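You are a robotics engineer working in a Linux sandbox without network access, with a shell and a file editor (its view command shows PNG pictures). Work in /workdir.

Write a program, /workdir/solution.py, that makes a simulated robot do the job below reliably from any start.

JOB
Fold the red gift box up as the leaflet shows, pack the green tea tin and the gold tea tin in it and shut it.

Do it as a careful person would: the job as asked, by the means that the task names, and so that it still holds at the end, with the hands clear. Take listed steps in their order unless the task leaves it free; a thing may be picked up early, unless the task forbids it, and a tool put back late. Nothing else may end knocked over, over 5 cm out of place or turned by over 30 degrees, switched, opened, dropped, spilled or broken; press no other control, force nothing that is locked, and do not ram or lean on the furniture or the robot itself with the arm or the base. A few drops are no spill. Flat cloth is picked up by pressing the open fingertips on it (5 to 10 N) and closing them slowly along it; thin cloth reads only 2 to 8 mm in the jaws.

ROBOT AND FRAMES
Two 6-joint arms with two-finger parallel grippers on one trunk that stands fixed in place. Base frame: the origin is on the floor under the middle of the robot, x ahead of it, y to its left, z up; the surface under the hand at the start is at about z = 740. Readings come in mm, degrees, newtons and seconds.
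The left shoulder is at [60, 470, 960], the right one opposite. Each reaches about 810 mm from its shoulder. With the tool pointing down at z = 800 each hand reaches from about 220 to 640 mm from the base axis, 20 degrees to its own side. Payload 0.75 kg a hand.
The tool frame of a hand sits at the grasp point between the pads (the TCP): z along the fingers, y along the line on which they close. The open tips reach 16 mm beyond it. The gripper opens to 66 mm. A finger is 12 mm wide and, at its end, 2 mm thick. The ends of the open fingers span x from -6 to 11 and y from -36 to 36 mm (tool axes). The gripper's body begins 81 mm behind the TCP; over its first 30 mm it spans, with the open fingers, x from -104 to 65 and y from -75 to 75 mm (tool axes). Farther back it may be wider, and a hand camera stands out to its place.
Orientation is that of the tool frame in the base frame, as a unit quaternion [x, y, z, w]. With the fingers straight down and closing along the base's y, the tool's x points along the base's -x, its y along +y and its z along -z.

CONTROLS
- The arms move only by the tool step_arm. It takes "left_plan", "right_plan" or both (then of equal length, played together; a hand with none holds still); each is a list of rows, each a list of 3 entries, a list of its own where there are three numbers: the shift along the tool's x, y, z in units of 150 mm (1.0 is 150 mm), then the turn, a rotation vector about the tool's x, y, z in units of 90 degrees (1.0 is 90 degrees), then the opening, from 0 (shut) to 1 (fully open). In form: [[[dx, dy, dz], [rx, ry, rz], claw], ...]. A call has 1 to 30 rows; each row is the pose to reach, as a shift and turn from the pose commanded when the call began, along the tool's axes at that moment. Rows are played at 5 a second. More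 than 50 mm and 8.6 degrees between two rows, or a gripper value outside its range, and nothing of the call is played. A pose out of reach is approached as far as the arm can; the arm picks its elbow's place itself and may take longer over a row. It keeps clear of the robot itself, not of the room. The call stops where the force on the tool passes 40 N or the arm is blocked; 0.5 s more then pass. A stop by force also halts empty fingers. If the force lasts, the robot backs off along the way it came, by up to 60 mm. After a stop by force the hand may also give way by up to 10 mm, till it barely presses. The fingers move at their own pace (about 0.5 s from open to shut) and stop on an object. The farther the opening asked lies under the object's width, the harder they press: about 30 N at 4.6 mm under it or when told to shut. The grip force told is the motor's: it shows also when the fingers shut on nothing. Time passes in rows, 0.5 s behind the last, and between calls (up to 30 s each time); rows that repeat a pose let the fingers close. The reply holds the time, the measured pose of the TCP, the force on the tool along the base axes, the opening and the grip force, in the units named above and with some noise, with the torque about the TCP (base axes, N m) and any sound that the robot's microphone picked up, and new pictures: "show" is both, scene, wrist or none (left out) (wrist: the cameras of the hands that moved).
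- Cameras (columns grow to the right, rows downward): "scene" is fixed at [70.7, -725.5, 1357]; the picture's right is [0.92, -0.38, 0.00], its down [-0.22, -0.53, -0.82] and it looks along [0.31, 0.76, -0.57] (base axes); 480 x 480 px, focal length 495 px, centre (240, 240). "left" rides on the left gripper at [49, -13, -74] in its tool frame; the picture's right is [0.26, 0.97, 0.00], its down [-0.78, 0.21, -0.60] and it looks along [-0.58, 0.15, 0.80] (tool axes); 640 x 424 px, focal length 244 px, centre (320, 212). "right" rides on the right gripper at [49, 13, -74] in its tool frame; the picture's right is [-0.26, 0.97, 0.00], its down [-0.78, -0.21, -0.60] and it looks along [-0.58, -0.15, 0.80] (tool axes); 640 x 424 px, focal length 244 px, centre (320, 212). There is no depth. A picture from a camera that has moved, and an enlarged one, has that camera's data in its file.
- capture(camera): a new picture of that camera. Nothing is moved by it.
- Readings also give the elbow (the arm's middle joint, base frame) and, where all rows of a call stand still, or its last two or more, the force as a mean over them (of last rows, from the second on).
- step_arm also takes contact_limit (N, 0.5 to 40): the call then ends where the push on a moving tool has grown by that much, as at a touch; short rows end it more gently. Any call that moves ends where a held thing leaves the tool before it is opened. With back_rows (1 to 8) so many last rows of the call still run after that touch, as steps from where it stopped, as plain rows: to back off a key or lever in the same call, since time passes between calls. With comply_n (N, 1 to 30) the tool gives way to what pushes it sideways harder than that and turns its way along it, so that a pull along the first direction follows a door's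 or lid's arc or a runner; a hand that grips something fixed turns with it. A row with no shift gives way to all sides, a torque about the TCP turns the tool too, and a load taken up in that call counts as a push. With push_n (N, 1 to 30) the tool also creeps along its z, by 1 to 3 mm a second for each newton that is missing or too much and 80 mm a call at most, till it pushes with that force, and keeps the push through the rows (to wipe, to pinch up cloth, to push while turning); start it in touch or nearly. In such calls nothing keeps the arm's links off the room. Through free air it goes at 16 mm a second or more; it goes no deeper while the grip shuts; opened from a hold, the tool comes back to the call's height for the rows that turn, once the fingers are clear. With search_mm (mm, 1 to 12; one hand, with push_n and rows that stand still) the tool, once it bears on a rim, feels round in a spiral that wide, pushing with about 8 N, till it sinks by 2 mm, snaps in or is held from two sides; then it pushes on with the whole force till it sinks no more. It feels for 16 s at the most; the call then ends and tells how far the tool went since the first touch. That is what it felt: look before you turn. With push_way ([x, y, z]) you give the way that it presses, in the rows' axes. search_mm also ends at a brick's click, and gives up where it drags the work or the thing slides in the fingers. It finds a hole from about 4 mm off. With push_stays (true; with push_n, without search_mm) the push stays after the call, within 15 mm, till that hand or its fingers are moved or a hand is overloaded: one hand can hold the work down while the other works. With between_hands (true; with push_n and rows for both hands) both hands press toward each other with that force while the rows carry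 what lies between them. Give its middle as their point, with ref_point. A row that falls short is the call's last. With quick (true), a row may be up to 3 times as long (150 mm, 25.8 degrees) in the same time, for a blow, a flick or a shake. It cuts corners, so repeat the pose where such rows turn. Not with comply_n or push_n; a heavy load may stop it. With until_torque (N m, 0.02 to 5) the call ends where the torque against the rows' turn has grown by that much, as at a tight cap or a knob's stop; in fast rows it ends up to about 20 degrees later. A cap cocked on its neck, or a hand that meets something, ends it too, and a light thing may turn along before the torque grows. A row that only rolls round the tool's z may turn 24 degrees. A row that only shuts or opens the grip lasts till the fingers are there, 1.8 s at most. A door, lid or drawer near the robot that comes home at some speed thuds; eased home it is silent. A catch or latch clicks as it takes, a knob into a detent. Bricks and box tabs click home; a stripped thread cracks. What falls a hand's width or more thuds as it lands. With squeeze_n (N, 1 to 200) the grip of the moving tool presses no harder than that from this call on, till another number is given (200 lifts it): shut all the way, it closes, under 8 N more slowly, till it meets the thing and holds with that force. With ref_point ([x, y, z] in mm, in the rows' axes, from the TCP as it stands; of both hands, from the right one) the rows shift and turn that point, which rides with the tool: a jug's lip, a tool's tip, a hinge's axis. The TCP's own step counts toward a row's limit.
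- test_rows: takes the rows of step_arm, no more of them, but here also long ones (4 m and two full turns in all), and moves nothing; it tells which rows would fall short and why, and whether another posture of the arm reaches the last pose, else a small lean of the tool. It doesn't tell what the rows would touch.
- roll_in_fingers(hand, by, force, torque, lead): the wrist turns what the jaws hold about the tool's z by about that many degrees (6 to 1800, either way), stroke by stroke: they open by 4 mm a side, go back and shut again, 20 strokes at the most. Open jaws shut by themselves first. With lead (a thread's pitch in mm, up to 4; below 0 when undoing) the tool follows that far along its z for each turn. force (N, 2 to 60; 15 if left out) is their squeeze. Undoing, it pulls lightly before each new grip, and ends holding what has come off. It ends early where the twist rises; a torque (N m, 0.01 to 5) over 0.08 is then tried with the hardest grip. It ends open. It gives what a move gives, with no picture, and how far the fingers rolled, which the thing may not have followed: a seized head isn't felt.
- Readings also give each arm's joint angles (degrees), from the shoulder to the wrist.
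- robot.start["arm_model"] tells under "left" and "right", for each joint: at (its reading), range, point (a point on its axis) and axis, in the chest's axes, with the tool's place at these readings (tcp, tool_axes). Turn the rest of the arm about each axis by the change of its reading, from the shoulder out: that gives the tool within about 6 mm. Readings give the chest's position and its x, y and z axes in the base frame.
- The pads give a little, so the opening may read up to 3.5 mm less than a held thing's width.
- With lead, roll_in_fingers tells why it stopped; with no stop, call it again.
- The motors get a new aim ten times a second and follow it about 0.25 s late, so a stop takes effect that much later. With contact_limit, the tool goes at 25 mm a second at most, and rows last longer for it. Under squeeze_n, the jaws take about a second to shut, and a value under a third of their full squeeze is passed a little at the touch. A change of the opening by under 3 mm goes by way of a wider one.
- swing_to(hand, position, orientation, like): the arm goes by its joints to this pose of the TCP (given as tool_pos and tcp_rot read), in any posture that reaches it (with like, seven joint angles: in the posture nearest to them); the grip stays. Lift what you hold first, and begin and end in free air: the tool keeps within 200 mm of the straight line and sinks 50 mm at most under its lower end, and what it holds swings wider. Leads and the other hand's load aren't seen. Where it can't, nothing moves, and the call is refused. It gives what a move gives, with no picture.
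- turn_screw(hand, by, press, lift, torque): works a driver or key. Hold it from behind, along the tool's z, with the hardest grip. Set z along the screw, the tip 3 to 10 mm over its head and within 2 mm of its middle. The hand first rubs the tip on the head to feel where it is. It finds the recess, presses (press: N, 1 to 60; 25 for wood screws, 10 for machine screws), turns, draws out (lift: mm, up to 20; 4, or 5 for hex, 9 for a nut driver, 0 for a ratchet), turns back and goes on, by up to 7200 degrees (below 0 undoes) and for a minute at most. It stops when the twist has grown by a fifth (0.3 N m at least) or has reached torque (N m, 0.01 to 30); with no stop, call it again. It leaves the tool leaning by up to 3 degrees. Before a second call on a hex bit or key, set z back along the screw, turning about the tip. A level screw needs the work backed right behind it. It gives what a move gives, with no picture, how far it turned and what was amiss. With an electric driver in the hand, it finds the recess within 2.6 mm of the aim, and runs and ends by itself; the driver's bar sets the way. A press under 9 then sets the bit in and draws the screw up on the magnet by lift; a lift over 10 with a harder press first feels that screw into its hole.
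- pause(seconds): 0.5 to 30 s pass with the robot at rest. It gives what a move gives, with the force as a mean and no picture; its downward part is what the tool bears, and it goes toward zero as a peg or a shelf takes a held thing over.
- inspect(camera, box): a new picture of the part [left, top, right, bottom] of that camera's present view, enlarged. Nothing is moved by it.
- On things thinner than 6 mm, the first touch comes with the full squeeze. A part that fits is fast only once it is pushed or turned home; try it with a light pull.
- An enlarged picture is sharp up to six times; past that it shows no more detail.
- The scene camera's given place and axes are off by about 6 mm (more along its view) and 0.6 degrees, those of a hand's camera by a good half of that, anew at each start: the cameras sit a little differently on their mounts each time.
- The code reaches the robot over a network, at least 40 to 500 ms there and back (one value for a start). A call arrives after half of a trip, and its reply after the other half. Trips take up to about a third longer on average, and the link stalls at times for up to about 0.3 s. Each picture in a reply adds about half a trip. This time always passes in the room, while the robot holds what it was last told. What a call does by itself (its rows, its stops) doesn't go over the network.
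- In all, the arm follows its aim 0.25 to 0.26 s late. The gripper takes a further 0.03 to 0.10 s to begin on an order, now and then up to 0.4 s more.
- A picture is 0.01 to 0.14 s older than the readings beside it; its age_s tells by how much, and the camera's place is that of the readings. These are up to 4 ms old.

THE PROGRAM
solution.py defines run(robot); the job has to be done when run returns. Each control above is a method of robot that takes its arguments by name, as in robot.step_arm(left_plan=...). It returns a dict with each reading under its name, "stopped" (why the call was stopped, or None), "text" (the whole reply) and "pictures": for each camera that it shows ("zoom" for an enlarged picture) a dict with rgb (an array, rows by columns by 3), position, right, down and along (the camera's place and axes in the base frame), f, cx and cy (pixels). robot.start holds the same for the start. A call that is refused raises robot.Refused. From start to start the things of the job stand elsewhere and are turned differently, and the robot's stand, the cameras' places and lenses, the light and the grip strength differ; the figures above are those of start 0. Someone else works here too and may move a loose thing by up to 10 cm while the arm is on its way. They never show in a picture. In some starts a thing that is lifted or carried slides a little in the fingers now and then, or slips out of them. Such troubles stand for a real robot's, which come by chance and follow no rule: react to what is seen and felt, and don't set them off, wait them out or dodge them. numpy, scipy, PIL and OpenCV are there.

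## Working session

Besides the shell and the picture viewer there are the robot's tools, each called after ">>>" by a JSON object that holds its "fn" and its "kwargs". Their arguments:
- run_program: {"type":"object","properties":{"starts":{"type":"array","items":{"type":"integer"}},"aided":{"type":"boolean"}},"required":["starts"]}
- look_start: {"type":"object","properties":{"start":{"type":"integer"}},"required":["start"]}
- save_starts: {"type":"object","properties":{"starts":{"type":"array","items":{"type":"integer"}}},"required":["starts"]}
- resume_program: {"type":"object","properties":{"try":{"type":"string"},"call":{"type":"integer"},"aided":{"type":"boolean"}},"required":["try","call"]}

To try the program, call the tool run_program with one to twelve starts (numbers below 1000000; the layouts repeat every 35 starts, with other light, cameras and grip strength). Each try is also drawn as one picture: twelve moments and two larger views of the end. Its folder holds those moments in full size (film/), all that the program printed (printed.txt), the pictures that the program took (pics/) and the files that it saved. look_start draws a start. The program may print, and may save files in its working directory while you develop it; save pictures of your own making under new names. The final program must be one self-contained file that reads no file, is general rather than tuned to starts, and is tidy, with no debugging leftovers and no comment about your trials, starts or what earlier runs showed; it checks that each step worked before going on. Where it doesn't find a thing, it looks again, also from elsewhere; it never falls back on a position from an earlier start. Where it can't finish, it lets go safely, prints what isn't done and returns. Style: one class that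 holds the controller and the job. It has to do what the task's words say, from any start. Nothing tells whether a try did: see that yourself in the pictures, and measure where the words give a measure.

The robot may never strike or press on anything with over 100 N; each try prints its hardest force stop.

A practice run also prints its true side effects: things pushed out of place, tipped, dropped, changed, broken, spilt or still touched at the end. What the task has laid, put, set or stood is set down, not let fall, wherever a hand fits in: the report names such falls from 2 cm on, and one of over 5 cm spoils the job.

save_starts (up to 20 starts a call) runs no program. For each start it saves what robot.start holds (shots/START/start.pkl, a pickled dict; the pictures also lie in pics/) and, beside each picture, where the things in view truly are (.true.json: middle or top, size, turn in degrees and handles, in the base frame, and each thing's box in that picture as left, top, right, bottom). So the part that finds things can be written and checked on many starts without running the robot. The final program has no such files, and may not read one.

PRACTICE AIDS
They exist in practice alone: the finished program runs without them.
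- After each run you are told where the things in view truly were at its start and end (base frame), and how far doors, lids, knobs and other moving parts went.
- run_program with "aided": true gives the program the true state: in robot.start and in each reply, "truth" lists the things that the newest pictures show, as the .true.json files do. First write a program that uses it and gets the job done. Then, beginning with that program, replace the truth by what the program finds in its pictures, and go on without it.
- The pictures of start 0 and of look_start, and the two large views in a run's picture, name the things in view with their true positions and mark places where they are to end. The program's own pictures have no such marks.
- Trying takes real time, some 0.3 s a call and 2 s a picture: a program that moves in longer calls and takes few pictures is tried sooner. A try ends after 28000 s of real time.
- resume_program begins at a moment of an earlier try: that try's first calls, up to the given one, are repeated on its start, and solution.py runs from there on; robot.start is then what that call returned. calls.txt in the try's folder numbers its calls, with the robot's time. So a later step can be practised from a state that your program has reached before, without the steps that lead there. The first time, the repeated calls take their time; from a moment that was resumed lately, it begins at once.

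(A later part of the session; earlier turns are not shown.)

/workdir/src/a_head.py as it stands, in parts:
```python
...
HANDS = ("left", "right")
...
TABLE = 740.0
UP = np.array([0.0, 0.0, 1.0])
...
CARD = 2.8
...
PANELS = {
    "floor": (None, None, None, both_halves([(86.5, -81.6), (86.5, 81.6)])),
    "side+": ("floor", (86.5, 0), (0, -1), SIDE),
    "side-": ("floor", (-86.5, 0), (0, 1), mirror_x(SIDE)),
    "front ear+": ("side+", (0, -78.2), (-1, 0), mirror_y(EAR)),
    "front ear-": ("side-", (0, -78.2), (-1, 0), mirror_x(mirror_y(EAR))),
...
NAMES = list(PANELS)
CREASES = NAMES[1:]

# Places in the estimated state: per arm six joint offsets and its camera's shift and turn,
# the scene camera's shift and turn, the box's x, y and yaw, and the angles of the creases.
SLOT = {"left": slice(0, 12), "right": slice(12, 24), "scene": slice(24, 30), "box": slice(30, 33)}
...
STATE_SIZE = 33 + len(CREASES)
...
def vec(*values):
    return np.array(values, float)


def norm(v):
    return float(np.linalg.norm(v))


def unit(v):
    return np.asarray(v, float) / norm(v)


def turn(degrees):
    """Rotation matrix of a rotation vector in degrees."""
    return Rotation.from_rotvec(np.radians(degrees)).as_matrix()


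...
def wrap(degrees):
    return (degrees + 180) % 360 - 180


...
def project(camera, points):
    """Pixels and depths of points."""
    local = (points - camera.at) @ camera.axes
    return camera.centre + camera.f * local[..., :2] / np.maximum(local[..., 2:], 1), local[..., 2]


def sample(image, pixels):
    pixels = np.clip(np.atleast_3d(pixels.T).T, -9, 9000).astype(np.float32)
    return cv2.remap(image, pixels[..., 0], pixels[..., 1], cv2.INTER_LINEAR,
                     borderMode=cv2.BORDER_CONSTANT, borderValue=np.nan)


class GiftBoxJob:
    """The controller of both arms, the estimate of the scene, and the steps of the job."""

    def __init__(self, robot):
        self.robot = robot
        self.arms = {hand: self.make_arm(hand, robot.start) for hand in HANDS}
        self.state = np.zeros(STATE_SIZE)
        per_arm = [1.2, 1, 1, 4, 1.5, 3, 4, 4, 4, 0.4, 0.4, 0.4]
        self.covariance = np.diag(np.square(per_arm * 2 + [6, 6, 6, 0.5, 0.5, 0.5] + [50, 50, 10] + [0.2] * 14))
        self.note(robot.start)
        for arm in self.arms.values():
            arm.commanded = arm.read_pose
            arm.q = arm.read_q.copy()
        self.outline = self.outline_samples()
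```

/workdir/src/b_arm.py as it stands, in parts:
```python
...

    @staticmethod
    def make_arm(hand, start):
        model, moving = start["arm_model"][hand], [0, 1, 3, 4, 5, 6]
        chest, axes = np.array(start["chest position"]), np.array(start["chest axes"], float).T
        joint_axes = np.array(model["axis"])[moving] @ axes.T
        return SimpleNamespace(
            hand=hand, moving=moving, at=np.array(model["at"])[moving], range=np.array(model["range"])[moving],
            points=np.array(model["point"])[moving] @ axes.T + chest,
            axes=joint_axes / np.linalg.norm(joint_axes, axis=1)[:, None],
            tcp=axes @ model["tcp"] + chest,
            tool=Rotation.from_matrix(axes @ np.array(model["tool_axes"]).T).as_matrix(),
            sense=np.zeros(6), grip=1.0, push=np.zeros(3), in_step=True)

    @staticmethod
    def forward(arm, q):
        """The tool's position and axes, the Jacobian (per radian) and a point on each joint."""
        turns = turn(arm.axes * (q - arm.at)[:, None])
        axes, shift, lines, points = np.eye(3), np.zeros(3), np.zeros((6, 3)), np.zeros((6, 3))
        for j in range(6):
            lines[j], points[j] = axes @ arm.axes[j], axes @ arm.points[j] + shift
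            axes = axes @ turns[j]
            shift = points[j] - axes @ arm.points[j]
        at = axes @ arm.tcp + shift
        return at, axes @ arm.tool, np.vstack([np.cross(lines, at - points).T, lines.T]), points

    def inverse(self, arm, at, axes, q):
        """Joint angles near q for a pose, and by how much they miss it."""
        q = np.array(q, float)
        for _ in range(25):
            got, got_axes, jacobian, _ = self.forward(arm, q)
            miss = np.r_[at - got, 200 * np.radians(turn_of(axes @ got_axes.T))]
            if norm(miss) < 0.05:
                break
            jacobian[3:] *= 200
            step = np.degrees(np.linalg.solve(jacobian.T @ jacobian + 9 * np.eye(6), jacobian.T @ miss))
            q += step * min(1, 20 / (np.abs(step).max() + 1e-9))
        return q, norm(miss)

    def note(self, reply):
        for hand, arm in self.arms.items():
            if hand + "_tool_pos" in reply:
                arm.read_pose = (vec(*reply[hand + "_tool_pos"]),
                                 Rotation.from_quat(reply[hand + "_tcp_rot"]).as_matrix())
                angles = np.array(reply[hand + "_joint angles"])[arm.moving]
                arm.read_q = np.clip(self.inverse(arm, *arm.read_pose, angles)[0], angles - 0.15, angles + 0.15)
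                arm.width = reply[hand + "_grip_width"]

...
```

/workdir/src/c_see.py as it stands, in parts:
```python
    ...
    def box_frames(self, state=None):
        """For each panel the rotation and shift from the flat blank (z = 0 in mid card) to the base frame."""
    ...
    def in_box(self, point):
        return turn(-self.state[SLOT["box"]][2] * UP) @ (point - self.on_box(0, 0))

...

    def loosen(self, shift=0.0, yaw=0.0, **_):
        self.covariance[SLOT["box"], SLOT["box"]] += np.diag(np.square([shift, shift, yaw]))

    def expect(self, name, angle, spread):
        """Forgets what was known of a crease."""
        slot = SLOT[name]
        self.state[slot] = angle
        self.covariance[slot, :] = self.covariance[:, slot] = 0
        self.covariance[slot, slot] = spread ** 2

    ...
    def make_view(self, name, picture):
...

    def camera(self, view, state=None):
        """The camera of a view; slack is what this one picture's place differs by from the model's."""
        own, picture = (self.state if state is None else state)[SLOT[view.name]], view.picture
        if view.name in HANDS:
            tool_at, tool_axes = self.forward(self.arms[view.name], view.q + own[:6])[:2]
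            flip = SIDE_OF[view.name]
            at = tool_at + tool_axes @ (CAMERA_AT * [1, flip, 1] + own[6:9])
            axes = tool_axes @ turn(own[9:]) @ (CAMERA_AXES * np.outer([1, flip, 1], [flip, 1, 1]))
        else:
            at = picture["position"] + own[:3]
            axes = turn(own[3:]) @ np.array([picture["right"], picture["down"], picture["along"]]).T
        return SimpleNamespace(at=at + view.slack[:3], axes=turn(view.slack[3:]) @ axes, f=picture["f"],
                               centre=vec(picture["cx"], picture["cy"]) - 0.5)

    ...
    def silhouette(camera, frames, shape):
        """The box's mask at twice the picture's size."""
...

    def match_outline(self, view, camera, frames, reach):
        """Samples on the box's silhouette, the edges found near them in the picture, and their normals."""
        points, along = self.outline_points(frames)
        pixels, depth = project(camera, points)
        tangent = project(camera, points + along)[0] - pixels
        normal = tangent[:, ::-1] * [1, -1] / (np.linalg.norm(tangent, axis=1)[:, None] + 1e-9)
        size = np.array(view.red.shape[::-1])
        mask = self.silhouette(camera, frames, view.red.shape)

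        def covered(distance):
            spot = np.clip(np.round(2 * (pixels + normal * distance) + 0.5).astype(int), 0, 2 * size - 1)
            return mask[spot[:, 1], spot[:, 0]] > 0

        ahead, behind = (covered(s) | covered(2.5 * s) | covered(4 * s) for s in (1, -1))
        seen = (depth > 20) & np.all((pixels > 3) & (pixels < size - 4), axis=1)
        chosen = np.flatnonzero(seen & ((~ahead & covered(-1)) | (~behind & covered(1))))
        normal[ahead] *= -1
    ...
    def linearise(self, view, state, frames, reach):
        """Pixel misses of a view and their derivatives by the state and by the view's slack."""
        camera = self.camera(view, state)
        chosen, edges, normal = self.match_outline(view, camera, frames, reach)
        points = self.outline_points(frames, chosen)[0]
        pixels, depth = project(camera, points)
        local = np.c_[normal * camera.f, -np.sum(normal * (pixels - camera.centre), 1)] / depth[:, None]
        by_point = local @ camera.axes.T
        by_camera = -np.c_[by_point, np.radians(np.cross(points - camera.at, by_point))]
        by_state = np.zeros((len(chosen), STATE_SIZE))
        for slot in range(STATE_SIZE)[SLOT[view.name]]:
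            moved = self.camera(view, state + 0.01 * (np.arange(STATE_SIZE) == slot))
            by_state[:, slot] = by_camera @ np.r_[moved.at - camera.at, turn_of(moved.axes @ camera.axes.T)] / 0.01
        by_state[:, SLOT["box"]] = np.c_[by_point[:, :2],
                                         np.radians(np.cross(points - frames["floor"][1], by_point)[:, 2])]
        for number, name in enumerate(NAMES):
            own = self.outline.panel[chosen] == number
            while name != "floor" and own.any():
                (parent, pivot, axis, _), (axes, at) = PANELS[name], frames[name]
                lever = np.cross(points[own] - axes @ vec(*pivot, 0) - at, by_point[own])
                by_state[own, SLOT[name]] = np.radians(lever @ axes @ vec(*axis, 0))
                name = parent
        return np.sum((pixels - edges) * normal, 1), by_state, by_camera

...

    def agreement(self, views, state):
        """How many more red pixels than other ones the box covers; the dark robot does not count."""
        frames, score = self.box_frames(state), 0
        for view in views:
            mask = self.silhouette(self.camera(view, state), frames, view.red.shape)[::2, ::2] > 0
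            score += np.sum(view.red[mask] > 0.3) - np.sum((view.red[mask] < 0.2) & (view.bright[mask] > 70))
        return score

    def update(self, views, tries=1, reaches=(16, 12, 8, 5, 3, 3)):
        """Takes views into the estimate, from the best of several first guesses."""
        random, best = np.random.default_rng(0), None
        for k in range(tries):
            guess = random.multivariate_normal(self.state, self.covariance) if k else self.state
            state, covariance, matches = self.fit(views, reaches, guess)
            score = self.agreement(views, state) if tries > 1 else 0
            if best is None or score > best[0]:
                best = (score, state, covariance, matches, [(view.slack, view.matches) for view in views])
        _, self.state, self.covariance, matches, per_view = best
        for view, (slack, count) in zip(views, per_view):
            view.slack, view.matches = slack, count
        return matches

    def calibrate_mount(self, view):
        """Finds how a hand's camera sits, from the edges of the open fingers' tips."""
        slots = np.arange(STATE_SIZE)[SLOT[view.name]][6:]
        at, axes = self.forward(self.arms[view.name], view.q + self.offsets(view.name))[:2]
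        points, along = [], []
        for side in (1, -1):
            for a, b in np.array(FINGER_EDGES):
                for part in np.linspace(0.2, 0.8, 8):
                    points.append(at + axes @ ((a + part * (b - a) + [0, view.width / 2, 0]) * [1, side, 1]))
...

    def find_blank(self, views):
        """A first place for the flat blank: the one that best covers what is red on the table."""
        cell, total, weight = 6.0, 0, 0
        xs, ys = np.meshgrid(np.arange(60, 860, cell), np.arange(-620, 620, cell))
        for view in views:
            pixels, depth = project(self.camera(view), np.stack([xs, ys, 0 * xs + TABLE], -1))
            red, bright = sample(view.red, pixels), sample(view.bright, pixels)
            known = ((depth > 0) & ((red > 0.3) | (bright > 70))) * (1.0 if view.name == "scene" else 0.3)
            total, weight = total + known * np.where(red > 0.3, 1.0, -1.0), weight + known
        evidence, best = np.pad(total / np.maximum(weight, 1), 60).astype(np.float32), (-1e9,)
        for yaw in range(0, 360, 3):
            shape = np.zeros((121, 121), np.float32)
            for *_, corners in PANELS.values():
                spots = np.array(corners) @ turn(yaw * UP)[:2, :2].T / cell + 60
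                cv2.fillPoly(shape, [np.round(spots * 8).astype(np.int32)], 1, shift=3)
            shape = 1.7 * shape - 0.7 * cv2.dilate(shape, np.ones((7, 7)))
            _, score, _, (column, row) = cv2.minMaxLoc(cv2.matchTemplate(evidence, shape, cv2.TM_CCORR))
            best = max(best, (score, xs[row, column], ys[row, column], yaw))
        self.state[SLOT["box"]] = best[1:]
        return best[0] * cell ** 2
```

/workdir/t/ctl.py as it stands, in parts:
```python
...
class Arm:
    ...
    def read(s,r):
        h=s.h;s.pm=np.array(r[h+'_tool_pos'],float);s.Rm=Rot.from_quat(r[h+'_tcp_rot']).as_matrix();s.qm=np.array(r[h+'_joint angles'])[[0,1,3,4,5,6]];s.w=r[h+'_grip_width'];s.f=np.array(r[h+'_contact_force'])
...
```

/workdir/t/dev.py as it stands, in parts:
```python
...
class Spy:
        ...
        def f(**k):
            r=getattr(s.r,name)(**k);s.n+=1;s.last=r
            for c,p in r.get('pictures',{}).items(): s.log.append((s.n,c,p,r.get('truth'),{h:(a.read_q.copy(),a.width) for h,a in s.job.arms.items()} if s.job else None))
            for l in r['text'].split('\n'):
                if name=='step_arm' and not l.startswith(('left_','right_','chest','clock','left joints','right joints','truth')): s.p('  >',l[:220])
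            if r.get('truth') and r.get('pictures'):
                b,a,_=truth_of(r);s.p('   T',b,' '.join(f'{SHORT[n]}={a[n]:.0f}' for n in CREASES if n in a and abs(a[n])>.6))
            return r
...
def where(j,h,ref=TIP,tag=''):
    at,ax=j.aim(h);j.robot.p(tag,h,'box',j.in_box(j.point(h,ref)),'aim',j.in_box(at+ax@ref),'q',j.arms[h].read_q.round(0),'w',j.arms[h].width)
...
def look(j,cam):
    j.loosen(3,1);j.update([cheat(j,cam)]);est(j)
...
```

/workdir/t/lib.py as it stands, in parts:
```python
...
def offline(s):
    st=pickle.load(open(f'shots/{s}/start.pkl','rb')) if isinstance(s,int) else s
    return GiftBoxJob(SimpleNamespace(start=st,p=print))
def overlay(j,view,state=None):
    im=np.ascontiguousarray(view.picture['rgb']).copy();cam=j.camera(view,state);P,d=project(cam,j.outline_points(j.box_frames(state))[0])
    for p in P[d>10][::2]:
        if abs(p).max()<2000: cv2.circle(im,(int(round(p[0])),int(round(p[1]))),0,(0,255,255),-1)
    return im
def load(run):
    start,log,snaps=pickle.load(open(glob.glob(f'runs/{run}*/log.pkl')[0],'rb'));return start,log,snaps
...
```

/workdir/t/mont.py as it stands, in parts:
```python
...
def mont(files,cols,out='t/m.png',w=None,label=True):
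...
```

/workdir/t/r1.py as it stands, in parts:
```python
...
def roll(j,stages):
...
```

View /workdir/t/m.png

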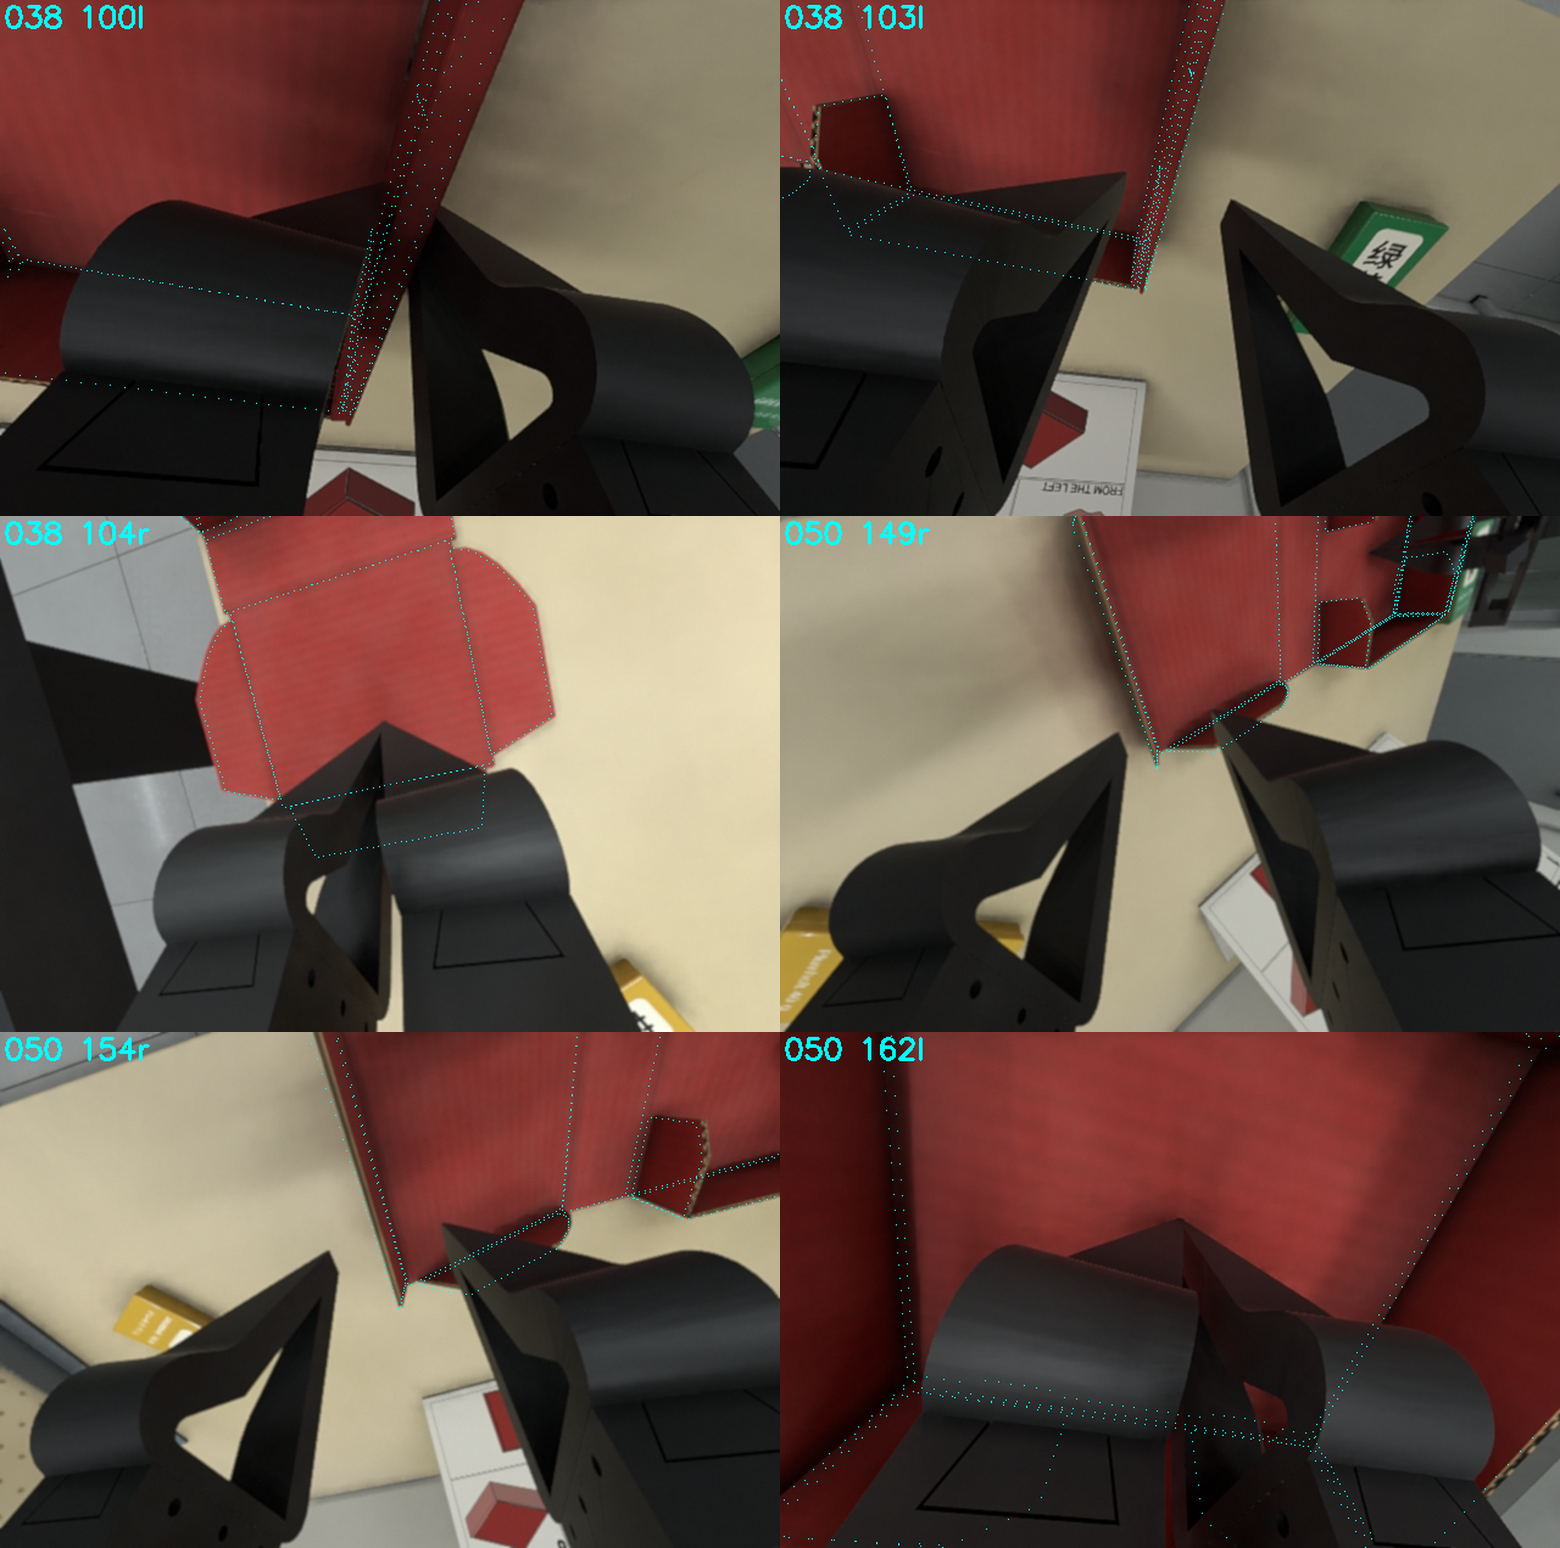

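```bash
cd /workdir && cat runs/034*/out.txt | cut -c1-170 | head -50; cat runs/037*/out.txt | cut -c1-170; cat runs/038*/out.txt | cut -c1-170|grep -v '^left\|^right\|^chest'; cat runs/008*/out.txt | head -20
```

```text
[13]    T [423.0, 35.0, 180.0, 0] 
[13]    E [425.5  35.5 179.6] 
[15]    T [424.0, 36.0, 180.0, 0] s-=12
[15]    E [426.3  35.7 179.8] s-=12
[22]    T [424.0, 36.0, -180.0, 0] s-=92 fe-=-28 be-=-31
[22]    E [425.8  35.3 179.6] s-=90 fe-=-28 be-=-31
[24]    T [424.0, 36.0, -180.0, 0] s-=92 fe-=-28 be-=-31
[24]    E [425.6  35.5 179.4] s-=92 fe-=-28 be-=-31
[26]    T [424.0, 36.0, -180.0, 0] s+=9 s-=92 fe-=-28 be-=-31
[26]    E [425.9  35.6 179.5] s+=9 s-=92 fe-=-28 be-=-31
[33]    T [424.0, 36.0, 180.0, 0] s+=92 s-=92 fe+=-30 fe-=-28 be+=-32 be-=-31
[33]    E [427.2  35.7 180.1] s+=92 s-=92 fe+=-30 fe-=-28 be+=-32 be-=-31
[36] SNAP 
[47]    T [423.0, 31.0, -180.0, 0] s+=81 s-=85 fe+=88 fe-=93 be+=-32 be-=-31
[47]    E [423.9  30.5 179.4] s+=82 s-=87 fe+=88 fe-=93 be+=-32 be-=-31
[62]    T [426.0, 30.0, 180.0, 0] s+=86 s-=85 fe+=88 fe-=92 be+=94 be-=91
[62]    E [425.9  25.8 179.5] s+=87 s-=86 fe+=88 fe-=93 be+=94 be-=91
[62] SNAP 
[68]    T [425.0, 30.0, -180.0, 0] s+=92 s-=92 fe+=88 fe-=92 be+=94 be-=91
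[68]    E [427.2  27.9 179.6] s+=92 s-=93 fe+=88 fe-=92 be+=94 be-=91 top=-1 inner=-1
[70]    T [425.0, 30.0, -180.0, 0] s+=92 s-=92 fe+=88 fe-=92 be+=94 be-=91 top=6 inner=5
[70] SNAP 
[72] under tip [   1.6 -189.3    1.2] miss [ 1.6 -3.3 -1.8] other [-0.2  0.2  0.7] F [ 10.3 -10.5   8.2] w 0.2
[74] roll tip [ -0.5 -75.5  94.3] miss [-0.6  1.2  1.6] other [-0.4  0.4  0.8] F [ 0.9 -0.3  4.2] w 59.8
[75]    T [426.0, 30.0, -180.0, 0] s+=92 s-=92 fe+=90 fe-=92 be+=94 be-=91 front=86 top=13 inner=9
[75] SNAP 
[76] roll tip [ -0.4 -47.9  57.9] miss [-0.4 -1.6 -1.8] other [-0.5  0.4  0.7] F [ 7.1 -6.5  8.5] w 48.8
[77]    T [426.0, 30.0, -180.0, 0] s+=91 s-=92 fe+=90 fe-=92 be+=94 be-=91 front=90 top=72 inner=20
[78] roll tip [  0.5 -50.   39. ] miss [ 0.5 -1.5 -2.4] other [-0.4  0.3  0.7] F [ 7.3 -5.4  8.2] w 41.8
[79]    T [426.0, 30.0, -180.0, 0] s+=91 s-=91 fe+=90 fe-=92 be+=94 be-=91 front=90 top=98 inner=26
[80] roll tip [  1.8 -57.5  23.4] miss [ 1.8  0.7 -3.1] other [-0.4  0.3  0.7] F [ 6.6 -4.8  5.2] w 26.9
[81]    T [426.0, 30.0, -180.0, 0] s+=91 s-=91 fe+=90 fe-=91 be+=94 be-=91 front=90 top=98 inner=54
[82] roll tip [  1.5 -68.7  21.8] miss [1.5 4.8 2.3] other [-0.4  0.3  0.7] F [ 9.4 -7.3  8.8] w 21.1
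[83]    T [426.0, 30.0, -180.0, 0] s+=91 s-=91 fe+=90 fe-=91 be+=94 be-=91 front=90 top=98 inner=61
[85]    T [426.0, 30.0, -180.0, 0] s+=91 s-=91 fe+=88 fe-=89 be+=94 be-=91 front=51 top=56 inner=31
[85] SNAP end
[75] under tip [   0.9 -186.3    2.1] miss [ 0.9 -0.3 -0.9] other [-1.  -1.7  1.1] F [ 8.4 -6.9  5.4] w 0.0
[77] roll tip [ -0.7 -37.8  61.5] miss [-0.7  2.   2.2] other [-0.9 -1.6  1.1] F [ 5.9 -5.3  5.9] w 54.2
[78]    T [426.0, 27.0, -180.0, 0] s+=92 s-=92 fe+=90 be+=94 be-=91 front=88 top=68 inner=22
[79] roll tip [ -0.2 -40.3  41.1] miss [-0.2  3.8  1.1] other [-0.9 -1.6  1.1] F [ 8.9 -5.7  6. ] w 46.0
[80]    T [426.0, 27.0, -180.0, 0] s+=91 s-=91 fe+=90 be+=94 be-=91 front=87 top=94 inner=23
[81] roll tip [  0.7 -48.4  29.4] miss [0.7 7.4 1.9] other [-0.9 -1.6  1.1] F [ 7.7 -5.8  4.9] w 33.8
[82]    T [426.0, 27.0, -180.0, 0] s+=91 s-=91 fe+=90 be+=94 be-=91 front=88 top=92 inner=47
[82] SNAP 
[83] pre tip [  0.3 -68.1  24.7] miss [0.3 3.9 0.7] other [-0.9 -1.6  1.1] F [ 9.6 -7.9  4.9] w 33.6
[84] shut tip [  0.2 -69.7  24.6] miss [0.2 2.3 0.6] other [-1.  -1.5  1.1] F [ 8.3 -8.4  4.4] w 20.2
[85]    T [426.0, 27.0, -180.0, 0] s+=91 s-=91 fe+=90 be+=94 be-=91 front=90 top=86 inner=76
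[85] SNAP 
[86] rock tip [  0.3 -73.5  25.8] miss [0.3 2.5 1.8] other [-1.  -1.5  1.1] F [-10.1  12.7  -2.1] w 11.6
[87]    T [426.0, 27.0, -180.0, 0] s+=91 s-=91 fe+=90 be+=94 be-=91 front=90 top=67 inner=110
[88] back tip [ -0.  -75.   24.6] miss [-0.   1.   0.6] other [-1.1 -1.3  1.1] F [ 11.7 -12.2   7.9] w 8.5
[89]    T [426.0, 27.0, -180.0, 0] s+=91 s-=91 fe+=90 be+=94 be-=91 front=90 top=75 inner=105
[91]    T [426.0, 27.0, -180.0, 0] s+=91 s-=91 fe+=90 be+=94 be-=91 front=90 top=75 inner=104
[91] SNAP end
[93]   > heard: click, click
[93] press tip [ -1.3 -77.1  58. ] miss [-1.3 -0.1  1. ] other [-1.4 -1.6  0.9] F [-0.3  0.1 18.4] w 0.0
[93] clock: 257.9
heard: click, click
[93] ['stopped', 'text', 'clock', 'left_tool_pos', 'left_tcp_rot', 'left_contact_force', 'left_mean force', 'left_ft_torque', 'left_grip_width', 'left_grasp_force', 'left
[94]    T [426.0, 27.0, -180.0, 0] s+=91 s-=91 fe+=90 be+=94 be-=91 front=90 top=80 inner=99
[96]    T [426.0, 27.0, -180.0, 0] s+=91 s-=91 fe+=90 be+=94 be-=91 front=90 top=83 inner=96
[96] SNAP 
[99] pinch tip [ -1.1 -79.6  25.3] miss [-1.1 -1.6 -2.7] other [-1.4 -1.4  3. ] F [ 2.8 -3.7  6.1] w 8.4
[100]    T [426.0, 32.0, -180.0, 0] s+=91 s-=91 fe+=90 be+=94 be-=91 front=90 top=84 inner=97
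[103]    T [398.0, 136.0, -180.0, 0] s+=91 s-=91 fe+=90 be+=94 be-=91 front=90 top=83 inner=96
[103]    E [398.5 133.9 179.7] s+=91 s-=92 fe+=90 fe-=92 be+=94 be-=91 front=90 top=83 inner=96
[104]    T [398.0, 136.0, -180.0, 0] s+=91 s-=91 fe+=90 be+=94 be-=91 front=90 top=83 inner=96
[104]    E [400.9 133.6 179.7] s+=91 s-=91 fe+=90 fe-=92 be+=94 be-=91 front=90 top=83 inner=96
[104] SNAP 
[104] SNAP end
[0]    E [421.1  44.5 179.9] 
[2]    T [423.0, 35.0, 180.0, 0] 
[2] left 321 [-0.1  0.3 -0.1 -0.  -0.   0. ] [-0.7 -0.6  0.3  1.6 -0.6  1.4]
[3]    T [423.0, 35.0, 180.0, 0] 
[3] right 325 [ 0.1  0.   0.1 -0.   0.   0. ] [ 0.   0.  -0.2 -0.2  0.5 -3.3]
[3]    E [422.8  36.2 179.7] 
[5]    T [423.0, 35.0, 180.0, 0] 
[5] left 226 [-0.   0.4 -0.5 -0.1 -0.   0.1] [-0.8 -0.6  0.7  2.3 -1.1  0.7]
[6]    T [423.0, 35.0, 180.0, 0] 
[6] right 218 [-0.2  0.4 -0.3  0.1 -0.  -0.1] [-0.1  0.1 -0.2  0.1  0.6 -3.6]
[6]    E [423.8  35.  179.6] 
[8]    T [423.0, 35.0, 180.0, 0] 
[8] left 142 [ 0.1 -0.5 -0.2 -0.   0.1  0. ] [-0.8 -0.6  0.6  2.4 -1.1  0.6]
[9]    T [423.0, 35.0, 180.0, 0] 
[9] right 156 [ 0.2  0.4 -0.1  0.   0.   0. ] [-0.   0.1 -0.2  0.1  0.6 -3.4]
[9]    E [423.4  35.3 179.6] 
[9] SNAP 
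[11]    T [423.0, 35.0, 180.0, 0] 
[12]    T [423.0, 35.0, 180.0, 0] 
[12]    E [424.8  33.5 179.4] 
```

```bash
cd /workdir && cat > t/a.py <<'E'
exec(open('t/lib.py').read())
T=pickle.load(open('t/truth0.pkl','rb'))
ims=[]
for s in range(0,35):
    j=offline(s);t=T[s]
    for n in('scene','right'):
        v=j.make_view(n,j.robot.start['pictures'][n]);u,d=project(j.camera(v),vec(*t['gold tea tin']['centre']))
        if d>0 and 30<u[0]<v.rgb.shape[1]-30 and 30<u[1]<v.rgb.shape[0]-30:
            c=cv2.getRectSubPix(v.picture['rgb'],(110,110),tuple(u));f=c.astype('f4')+8
            sat=np.log(f[...,0]/f[...,2]);sat-=np.median(sat)
            ims.append(np.hstack([c,cv2.cvtColor(np.clip(sat*200+60,0,255).astype('u1'),cv2.COLOR_GRAY2RGB)]))
            if s<10: print(s,n,np.median(c.reshape(-1,3),0),np.median(c[sat>.45],0),np.percentile(sat,97).round(2))
mont(ims,7,w=None)
E
python3 t/a.py
```

```text
0 scene [174. 157. 122.] [177. 141.  56.] 0.78
0 right [156. 139.  90.] [175. 140.  55.] 0.76
1 scene [153. 136. 104.] [142.  58.  51.] 0.68
1 right [139.  62.  56.] [138.  59.  54.] 0.72
2 scene [154.5 148.  114. ] [182. 155.  67.] 0.47
2 right [191. 176. 141.] [201. 168.  66.] 0.78
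3 scene [165. 161. 135.] [168. 146.  60.] 0.8
3 right [152. 136. 106.] [160. 132.  55.] 0.79
4 scene [53. 55. 52.] [142.  62.  58.] 0.72
4 right [100.  66.  57.] [159.  70.  64.] 0.67
5 scene [187. 165. 136.] [158. 128.  61.] 0.71
5 right [180. 155. 122.] [186. 148.  65.] 0.66
6 scene [173. 153. 124.] [175. 143.  56.] 0.82
6 right [182. 164. 131.] [185. 152.  64.] 0.76
7 scene [129.  94.  70.] [131.  57.  55.] 0.69
7 right [156. 149. 131.] [124.  58.  54.] 0.58
8 scene [53. 50. 43.] [133.  54.  47.] 0.83
8 right [182. 164. 106.] [163.  73.  61.] 0.7
9 scene [132.   96.5  63. ] [127.5  54.   46. ] 0.75
9 right [181. 164. 129.] [183. 149.  64.] 0.71
```

View /workdir/t/m.png

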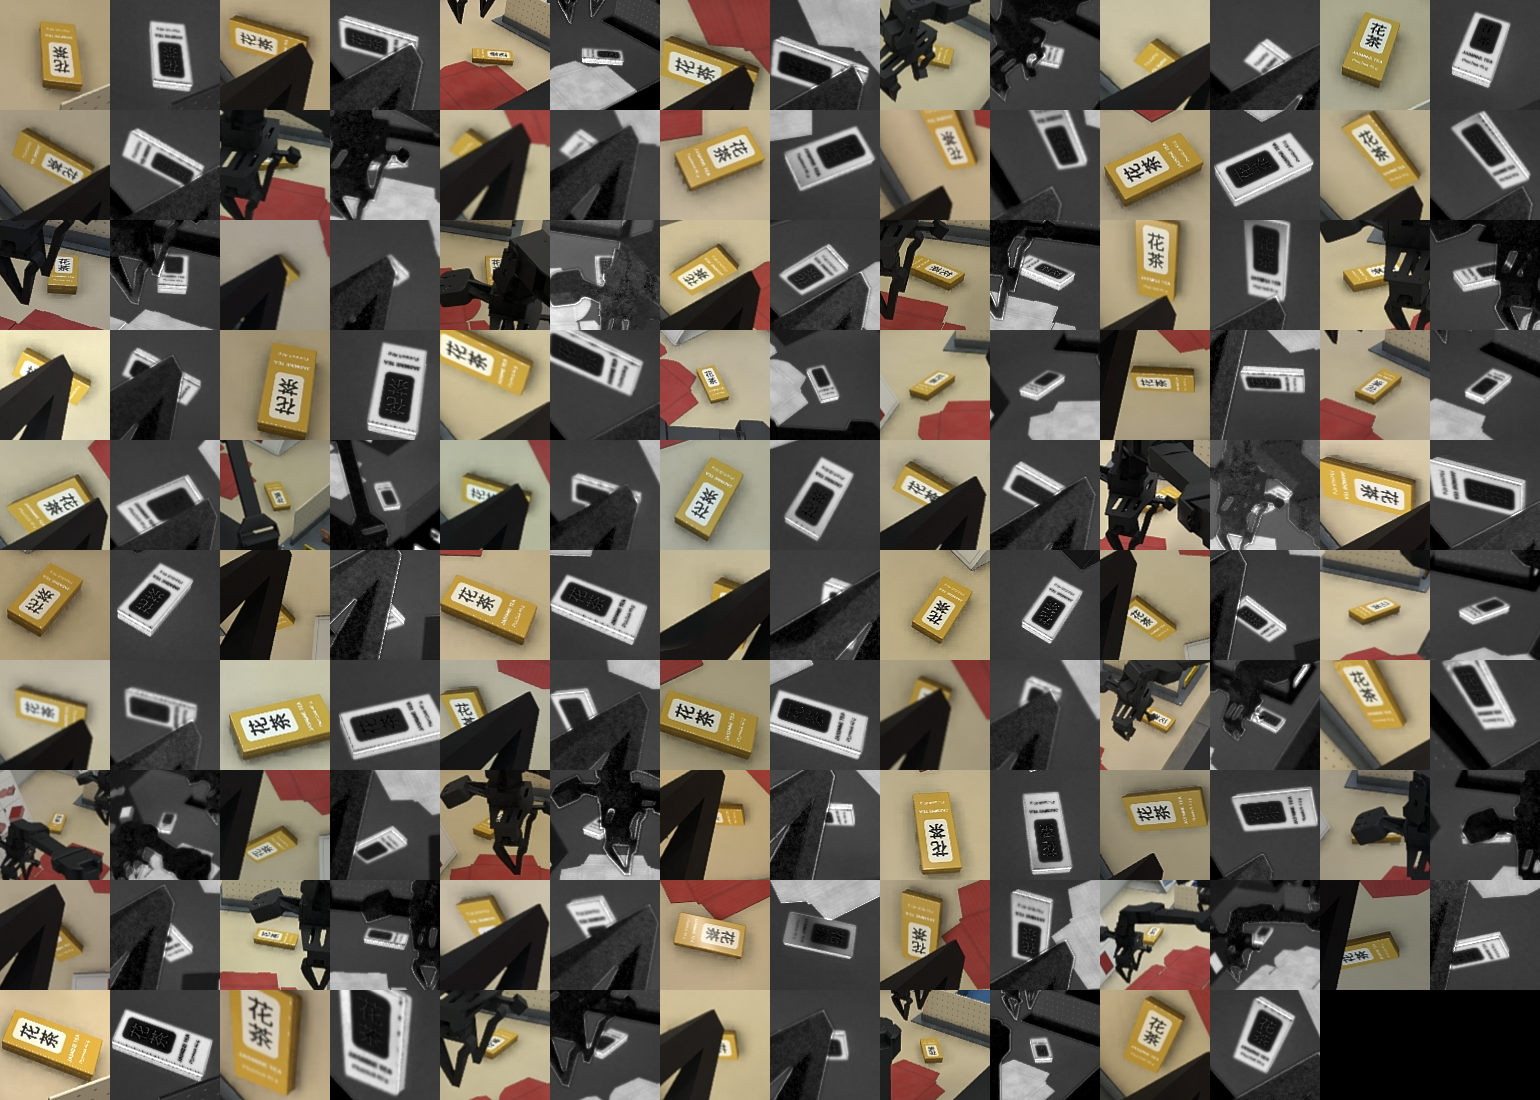

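```bash
cd /workdir && mkdir -p old && cp -r src old/src_051 && python3 - <<'E'
s=open('src/c_see.py').read()
a=s.index("    def loosen(self");b=s.index("    def expect(self")
s=s[:a]+s[b:]
a=s.index("    @staticmethod\n    def outline_samples");b=s.index("    def camera(self, view")
s=s[:a]+'''    @staticmethod
    def outline_samples():
        """Points along the panels' edges: panel numbers, places and directions."""
        rows = []
        for number, name in enumerate(NAMES):
            corners = np.array(PANELS[name][3], float)
            for a, b in zip(corners, np.roll(corners, -1, 0)):
                count = int(norm(b - a) / 4.5)
                rows += [(number, *(a + (b - a) * (k + 0.5) / count), 0, *unit(b - a), 0) for k in range(count)]
        rows = np.array(rows)
        return SimpleNamespace(panel=rows[:, 0].astype(int), at=rows[:, 1:4], along=rows[:, 4:7])

    @staticmethod
    def faces(camera, frames):
        """The frames of those faces of the panels that a camera sees; the card's cut edges are not red."""
        return [(axes, at + CARD / 2 * axes[:, 2] * np.sign((camera.at - at) @ axes[:, 2]))
                for axes, at in frames.values()]

    def outline_points(self, camera, frames):
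        axes, at = (np.array(part)[self.outline.panel] for part in zip(*self.faces(camera, frames)))
        return np.einsum("nij,nj->ni", axes, self.outline.at) + at, np.einsum("nij,nj->ni", axes, self.outline.along)

    def make_view(self, name, picture):
        rgb = cv2.GaussianBlur(picture["rgb"].astype(np.float32), (0, 0), 0.7)
        bright = rgb.max(2)
        red = (rgb[..., 0] - rgb[..., 1:].max(2)) / (bright + 12)
        view = SimpleNamespace(name=name, picture=picture, rgb=rgb, bright=bright, red=red, slack=np.zeros(6),
                               card=(red > 0.3).astype(np.float32) - ((red < 0.22) & (bright > 70)))
        if name in HANDS:
            view.q, view.width = self.arms[name].read_q.copy(), self.arms[name].width
        return view

    def take(self, name):
        reply = self.robot.capture(camera=name)
        self.note(reply)
        return self.make_view(name, reply["pictures"][name])

    def take_close(self, points):
        """An enlarged view of the scene camera's, of some points and what lies round them."""
        pixels, size = project(self.camera(self.scene), points)[0], vec(*self.scene.red.shape[::-1])
        half = min(np.ptp(pixels, axis=0).max() / 2 + 25, size.min() / 2)
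        middle = np.clip((pixels.min(0) + pixels.max(0)) / 2, half, size - half)
        reply = self.robot.inspect(camera="scene", box=[int(edge) for edge in (*(middle - half), *(middle + half))])
        return self.make_view("scene", reply["pictures"]["zoom"])

'''+s[b:]
a=s.index("    @staticmethod\n    def silhouette");b=s.index("    def match_outline")
s=s[:a]+'''    def silhouette(self, camera, frames, shape, scale):
        """The box's mask, at a multiple of the picture's size."""
        mask = np.zeros((scale * shape[0], scale * shape[1]), np.uint8)
        for name, (axes, at) in zip(NAMES, self.faces(camera, frames)):
            corners = np.array(PANELS[name][3]) @ axes[:, :2].T + at
            depth, kept = (corners - camera.at) @ camera.axes[:, 2] - 8, []
            for k in range(len(corners)):
                if depth[k - 1] * depth[k] < 0:
                    kept.append(corners[k] + (corners[k - 1] - corners[k]) * depth[k] / (depth[k] - depth[k - 1]))
                if depth[k] > 0:
                    kept.append(corners[k])
            if len(kept) > 2:
                pixels = scale * (project(camera, np.array(kept))[0] + 0.5) - 0.5
                cv2.fillPoly(mask, [np.round(8 * pixels).astype(np.int32)], 1, shift=3)
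        return mask

'''+s[b:]
s=s.replace("points, along = self.outline_points(frames)\n","points, along = self.outline_points(camera, frames)\n")
s=s.replace("mask = self.silhouette(camera, frames, view.red.shape)\n","mask = self.silhouette(camera, frames, view.red.shape, 2)\n")
s=s.replace("points = self.outline_points(frames, chosen)[0]","points = self.outline_points(camera, frames)[0][chosen]")
a=s.index("    def agreement(");b=s.index("    def update(")
s=s[:a]+'''    def agreement(self, views, state):
        """How many more red pixels than other ones the box covers; the dark robot does not count."""
        frames = self.box_frames(state)
        return sum(float(np.sum(view.card * self.silhouette(self.camera(view, state), frames, view.red.shape, 1)))
                   for view in views)

'''+s[b:]
s=s.replace('''    def calibrate_mount(''','''    def look(self, *hands, shift=3.0, scan=()):
        """Finds the box anew. The creases in scan may stand at any angle; their expected one counts a little."""
        self.covariance[SLOT["box"], SLOT["box"]] += np.diag(np.square([shift, shift, shift / 2]))
        views = [self.take(hand) for hand in hands]
        views.append(self.take_close(self.outline_points(self.camera(self.scene), self.box_frames())[0]))
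        slots = [*range(STATE_SIZE)[SLOT["box"]], *(SLOT[name] for name in scan)]
        steps, expected = vec(4, 4, 1.5, *[5] * len(scan)), self.state.copy()

        def score(values):
            state = expected.copy()
            state[slots] = values
            return self.agreement(views, state) - 25 * np.abs((values - expected[slots]) / steps).sum()

        found = climb(score, expected[slots], steps, (16, 8, 4, 2, 1))
        for slot, value, step in zip(slots, found, steps):
            if abs(value - expected[slot]) > 1.5 * step:
                self.state[slot] = value
                self.covariance[slot, slot] += (2 * step) ** 2
        self.update(views, reaches=(12, 8, 5, 3, 3))
        return views

    def calibrate_mount(''')
a=s.index("    def find_blank(")
s=s[:a]+'''    def find_shape(self, views, evidence, outlines, height, yaws):
        """Where some flat outlines best cover what the views' evidence shows at a height: score, x, y and yaw."""
        cell, total, weight = 6.0, 0, 0
        xs, ys = np.meshgrid(np.arange(60, 860, cell), np.arange(-700, 700, cell))
        for view, image in zip(views, evidence):
            pixels, depth = project(self.camera(view), np.stack([xs, ys, 0 * xs + TABLE + height], -1))
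            seen = np.nan_to_num(sample(image, pixels)) * (depth > 0) * (1.0 if view.name == "scene" else 0.6)
            total, weight = total + seen, weight + np.abs(seen)
        ground, best = np.pad(total / np.maximum(weight, 0.6), 60).astype(np.float32), (-1e9,)
        for yaw in yaws:
            shape = np.zeros((121, 121), np.float32)
            for corners in outlines:
                spots = np.array(corners) @ turn(yaw * UP)[:2, :2].T / cell + 60
                cv2.fillPoly(shape, [np.round(spots * 8).astype(np.int32)], 1, shift=3)
            _, score, _, (column, row) = cv2.minMaxLoc(cv2.matchTemplate(ground, shape, cv2.TM_CCORR))
            best = max(best, (score / shape.sum(), xs[row, column], ys[row, column], yaw))
        return best[0], vec(*best[1:])

    # ------------------------------------------------------------------ seeing the tins

    def tin_evidence(self, view, colour):
        """1 where a view shows a tin's colour, -1 where it shows something else, 0 on its label and the robot."""
        red, green, blue = np.log(view.rgb + 8).transpose(2, 0, 1)
        table = (view.bright > 90) & (view.red < 0.2) & (red - blue > 0.15) & (red - blue < 0.7) & (red > green)
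        if table.sum() > 8000 or view.name not in self.table_hue:
            self.table_hue[view.name] = np.median((green - blue)[table]) if table.any() else 0.25
        yellow = green - blue - self.table_hue[view.name]
        tint = green - red - 0.3 if colour == "green" else np.minimum(yellow - 0.22, red - green + 0.1)
        hidden = (view.bright < 70) & (view.red < 0.3) | (yellow < -0.1) & (view.red < 0.15)
        return np.clip(tint / 0.12, np.where(hidden, 0, -1), 1).astype(np.float32)

    @staticmethod
    def tin_corners(place, floor=0.0):
        corners = np.array([(x, y, z) for x, y in TIN_OUTLINE for z in (floor, floor + TIN_HEIGHT)])
        return corners @ turn(place[2] * UP).T + vec(*place[:2], TABLE)

    def find_tin(self, colour, views):
        """The x, y and yaw of a tin that lies flat, or None; it is told by how well its shape covers its colour."""
        evidence, cameras = [self.tin_evidence(view, colour) for view in views], [self.camera(view) for view in views]
        share, place = self.find_shape(views, evidence, [TIN_OUTLINE], TIN_HEIGHT - 4, range(0, 180, 10))
        if share < 0.3:
            return None
        sums = [np.pad(image, 1).cumsum(1) for image in evidence]
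        floor = CARD * np.all(np.abs(self.in_box(vec(*place[:2], TABLE))[:2]) < 80)

        def score(place):
            return sum(enclosed(table, project(camera, self.tin_corners(place, floor))[0] + 1)
                       for table, camera in zip(sums, cameras))

        return climb(score, place, vec(0.25, 0.25, 0.25), (16, 8, 4, 2, 1))
'''
open('src/c_see.py','w').write(s)

s=open('src/a_head.py').read()
s=s.replace('''CREASES = NAMES[1:]
''','''CREASES = NAMES[1:]
TIN_OUTLINE = [(28, -60), (28, 60), (-28, 60), (-28, -60)]
TIN_HEIGHT = 20.0
''')
s=s.replace('''

class GiftBoxJob:''','''

def enclosed(row_sums, pixels):
    """The sum of an image within the hull of some pixels, from its running sums along the rows."""
    hull = cv2.convexHull(np.clip(pixels, -2000, 3000).astype(np.float32))[:, 0]
    sides = np.roll(hull, -1, 0) - hull
    spots = hull[:, None] + sides[:, None] * np.linspace(0.005, 0.995, 100)[:, None] - [0.5, 0]
    return float(sample(row_sums, np.clip(spots, 0, np.array(row_sums.shape[::-1]) - 1.01)).mean(1) @ sides[:, 1])


def climb(score, values, steps, scales):
    """Seeks the best score by changing one value at a time, in ever smaller steps."""
    best = score(values)
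    for scale in scales:
        for _ in range(8):
            before = best
            for step in np.vstack([np.diag(steps), -np.diag(steps)]) * scale:
                better = score(values + step)
                if better > best:
                    best, values = better, values + step
            if best == before:
                break
    return values


class GiftBoxJob:''')
s=s.replace('''        self.note(robot.start)
''','''        self.heard, self.table_hue, self.tins = "", {}, {}
        self.note(robot.start)
''')
s=s.replace('''        self.outline = self.outline_samples()
''','''        self.outline = self.outline_samples()
        self.scene = self.make_view("scene", robot.start["pictures"]["scene"])
''')
open('src/a_head.py','w').write(s)
s=open('src/b_arm.py').read()
s=s.replace('''    def note(self, reply):
''','''    def note(self, reply):
        self.heard += reply.get("heard") or ""
''')
open('src/b_arm.py','w').write(s)
s=open('t/lib.py').read()
s=s.replace("j.outline_points(j.box_frames(state))[0])","j.outline_points(cam,j.box_frames(state))[0])").replace("P[d>10][::2]","P[d>10]")
open('t/lib.py','w').write(s)
E
cat > t/a.py <<'E'
exec(open('t/lib.py').read())
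T=pickle.load(open('t/truth0.pkl','rb'))
for s in range(35):
    j=offline(s);t=T[s];t0=time.time()
    V=[j.make_view(n,j.robot.start['pictures'][n]) for n in('scene','left','right')]
    sc,b=j.find_shape(V,[v.card for v in V],[p[3] for p in PANELS.values()],0,range(0,360,3));j.state[30:33]=b;j.update(V[:1]);tb=t['red gift box']
    out=f"{s} {sc:.2f} {j.state[30:32]-tb['centre'][:2]} {wrap(j.state[32]-tb['yaw']):.1f} "
    for c in('green','gold'):
        p=j.find_tin(c,V[:1]);tt=t[c+' tea tin']
        out+=f" {c} "+('None' if p is None else f"{p[:2]-tt['centre'][:2]} {wrap(2*(p[2]-tt['yaw']))/2:.0f}")
    print(out,f'{time.time()-t0:.1f}s')
E
python3 t/a.py
```

```text
0 0.92 [-3.8 -2.5] 0.1  green [-47.5  -8.5] 89 gold [1.2 0.2] 0 0.8s
1 0.86 [-1.7  3.9] 0.5  green None gold [1.5 3. ] -1 0.7s
2 0.85 [9.4 1.3] -0.1  green [  108. -1193.] -8 gold [11.2  0. ] -1 0.8s
3 0.74 [4.5 4.1] -0.6  green [7. 7.] 2 gold [2.8 5.5] -0 0.8s
4 0.93 [-1.6 11.8] -0.2  green [ 0.2 12.5] 0 gold [6.  8.8] -2 0.8s
5 0.87 [4.1 0.3] 0.4  green [  6.  -22.5] -39 gold [5.5 2. ] 0 0.7s
6 0.89 [-4.  -5.8] -0.6  green [-6.  -5.8] -1 gold [-2.8 -3.5] 0 0.8s
7 0.91 [-15.3   1.2] -0.5  green [-10.2   0.5] 0 gold [-16.   -1.8] 0 0.8s
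8 0.84 [-3.3 -5.2] -0.5  green None gold None 0.7s
9 0.90 [0.8 3.3] 0.4  green [2.8 1.2] -1 gold [1.2 1.5] 0 0.8s
10 0.89 [ 2. -3.] 0.1  green [ 3.5 -4.8] 0 gold [ 1.5 -5.8] -0 0.8s
11 0.90 [ -1.7 -15.8] -0.2  green None gold [  0.5 -12.8] 0 0.7s
12 0.89 [-7.4  2.1] -0.1  green None gold [-4.5  3.5] -0 0.7s
13 0.90 [1.6 4.6] 0.7  green None gold [5.  3.2] 3 0.6s
14 0.91 [-3.9  1.8] -0.4  green None gold [-3.5 -2. ] 1 0.6s
15 0.90 [ 4.3 -4.2] -0.6  green [  159.5 -1160. ] 13 gold [-112. -261.] 40 0.6s
16 0.90 [-9.  1.] 0.1  green None gold [-3.   2.5] 1 0.7s
17 0.85 [-0.6 -8.9] -0.7  green [ 3.2 -9.5] 0 gold None 0.6s
18 0.89 [-13.7   9.9] 0.6  green [-15.5  12.2] 5 gold [-5.2 14.5] 2 0.6s
19 0.86 [-4.4  0.6] -0.2  green [-9.5  3.5] -3 gold [-5.5  3.8] -1 0.6s
20 0.81 [13.9 -1.3] -0.4  green None gold [11.8  0.8] 0 0.5s
21 0.87 [-6.3  2.8] 0.1  green [-5.  3.] 2 gold [-7.  -0.5] 2 0.7s
22 0.84 [ 0.8 -8.7] 0.0  green [ 0.  -6.5] 1 gold [ 4.8 -5.8] 1 0.7s
23 0.90 [-13.7  -7.5] 0.5  green [-10.2  -5.8] 5 gold [-10.5  -5.2] 0 0.8s
24 0.80 [ 0.1 -6.7] 0.0  green [  100. -1200.] 71 gold None 0.7s
25 0.85 [ 3.6 -6.7] -0.1  green None gold [18.  44.5] -76 0.6s
26 0.89 [-5.1  5. ] 0.2  green None gold [-24.2  40.2] 89 0.7s
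27 0.87 [-3.5 -9.6] -0.0  green None gold [-2.8 -8. ] 0 0.7s
28 0.86 [-5.7  2.2] -0.2  green [-3.8  0.5] -0 gold None 0.7s
29 0.81 [ -0.1 -15.8] -0.2  green None gold [  0.8 -19. ] 0 0.8s
30 0.85 [-9.2 -9.8] -0.1  green None gold None 0.5s
31 0.86 [10.   3.5] -0.3  green None gold [47.  39.5] -88 0.7s
32 0.72 [-2.6 -2. ] 0.3  green [-1.5  0.5] -2 gold [-2.2 -0.5] -0 0.7s
33 0.88 [-2.6 -8.5] -0.6  green None gold [ -2.2 -12. ] 0 0.6s
34 0.84 [ 6.2 -3.2] -0.3  green [ 9. -5.] 0 gold [ 7.5 -6. ] -0 0.5s
```

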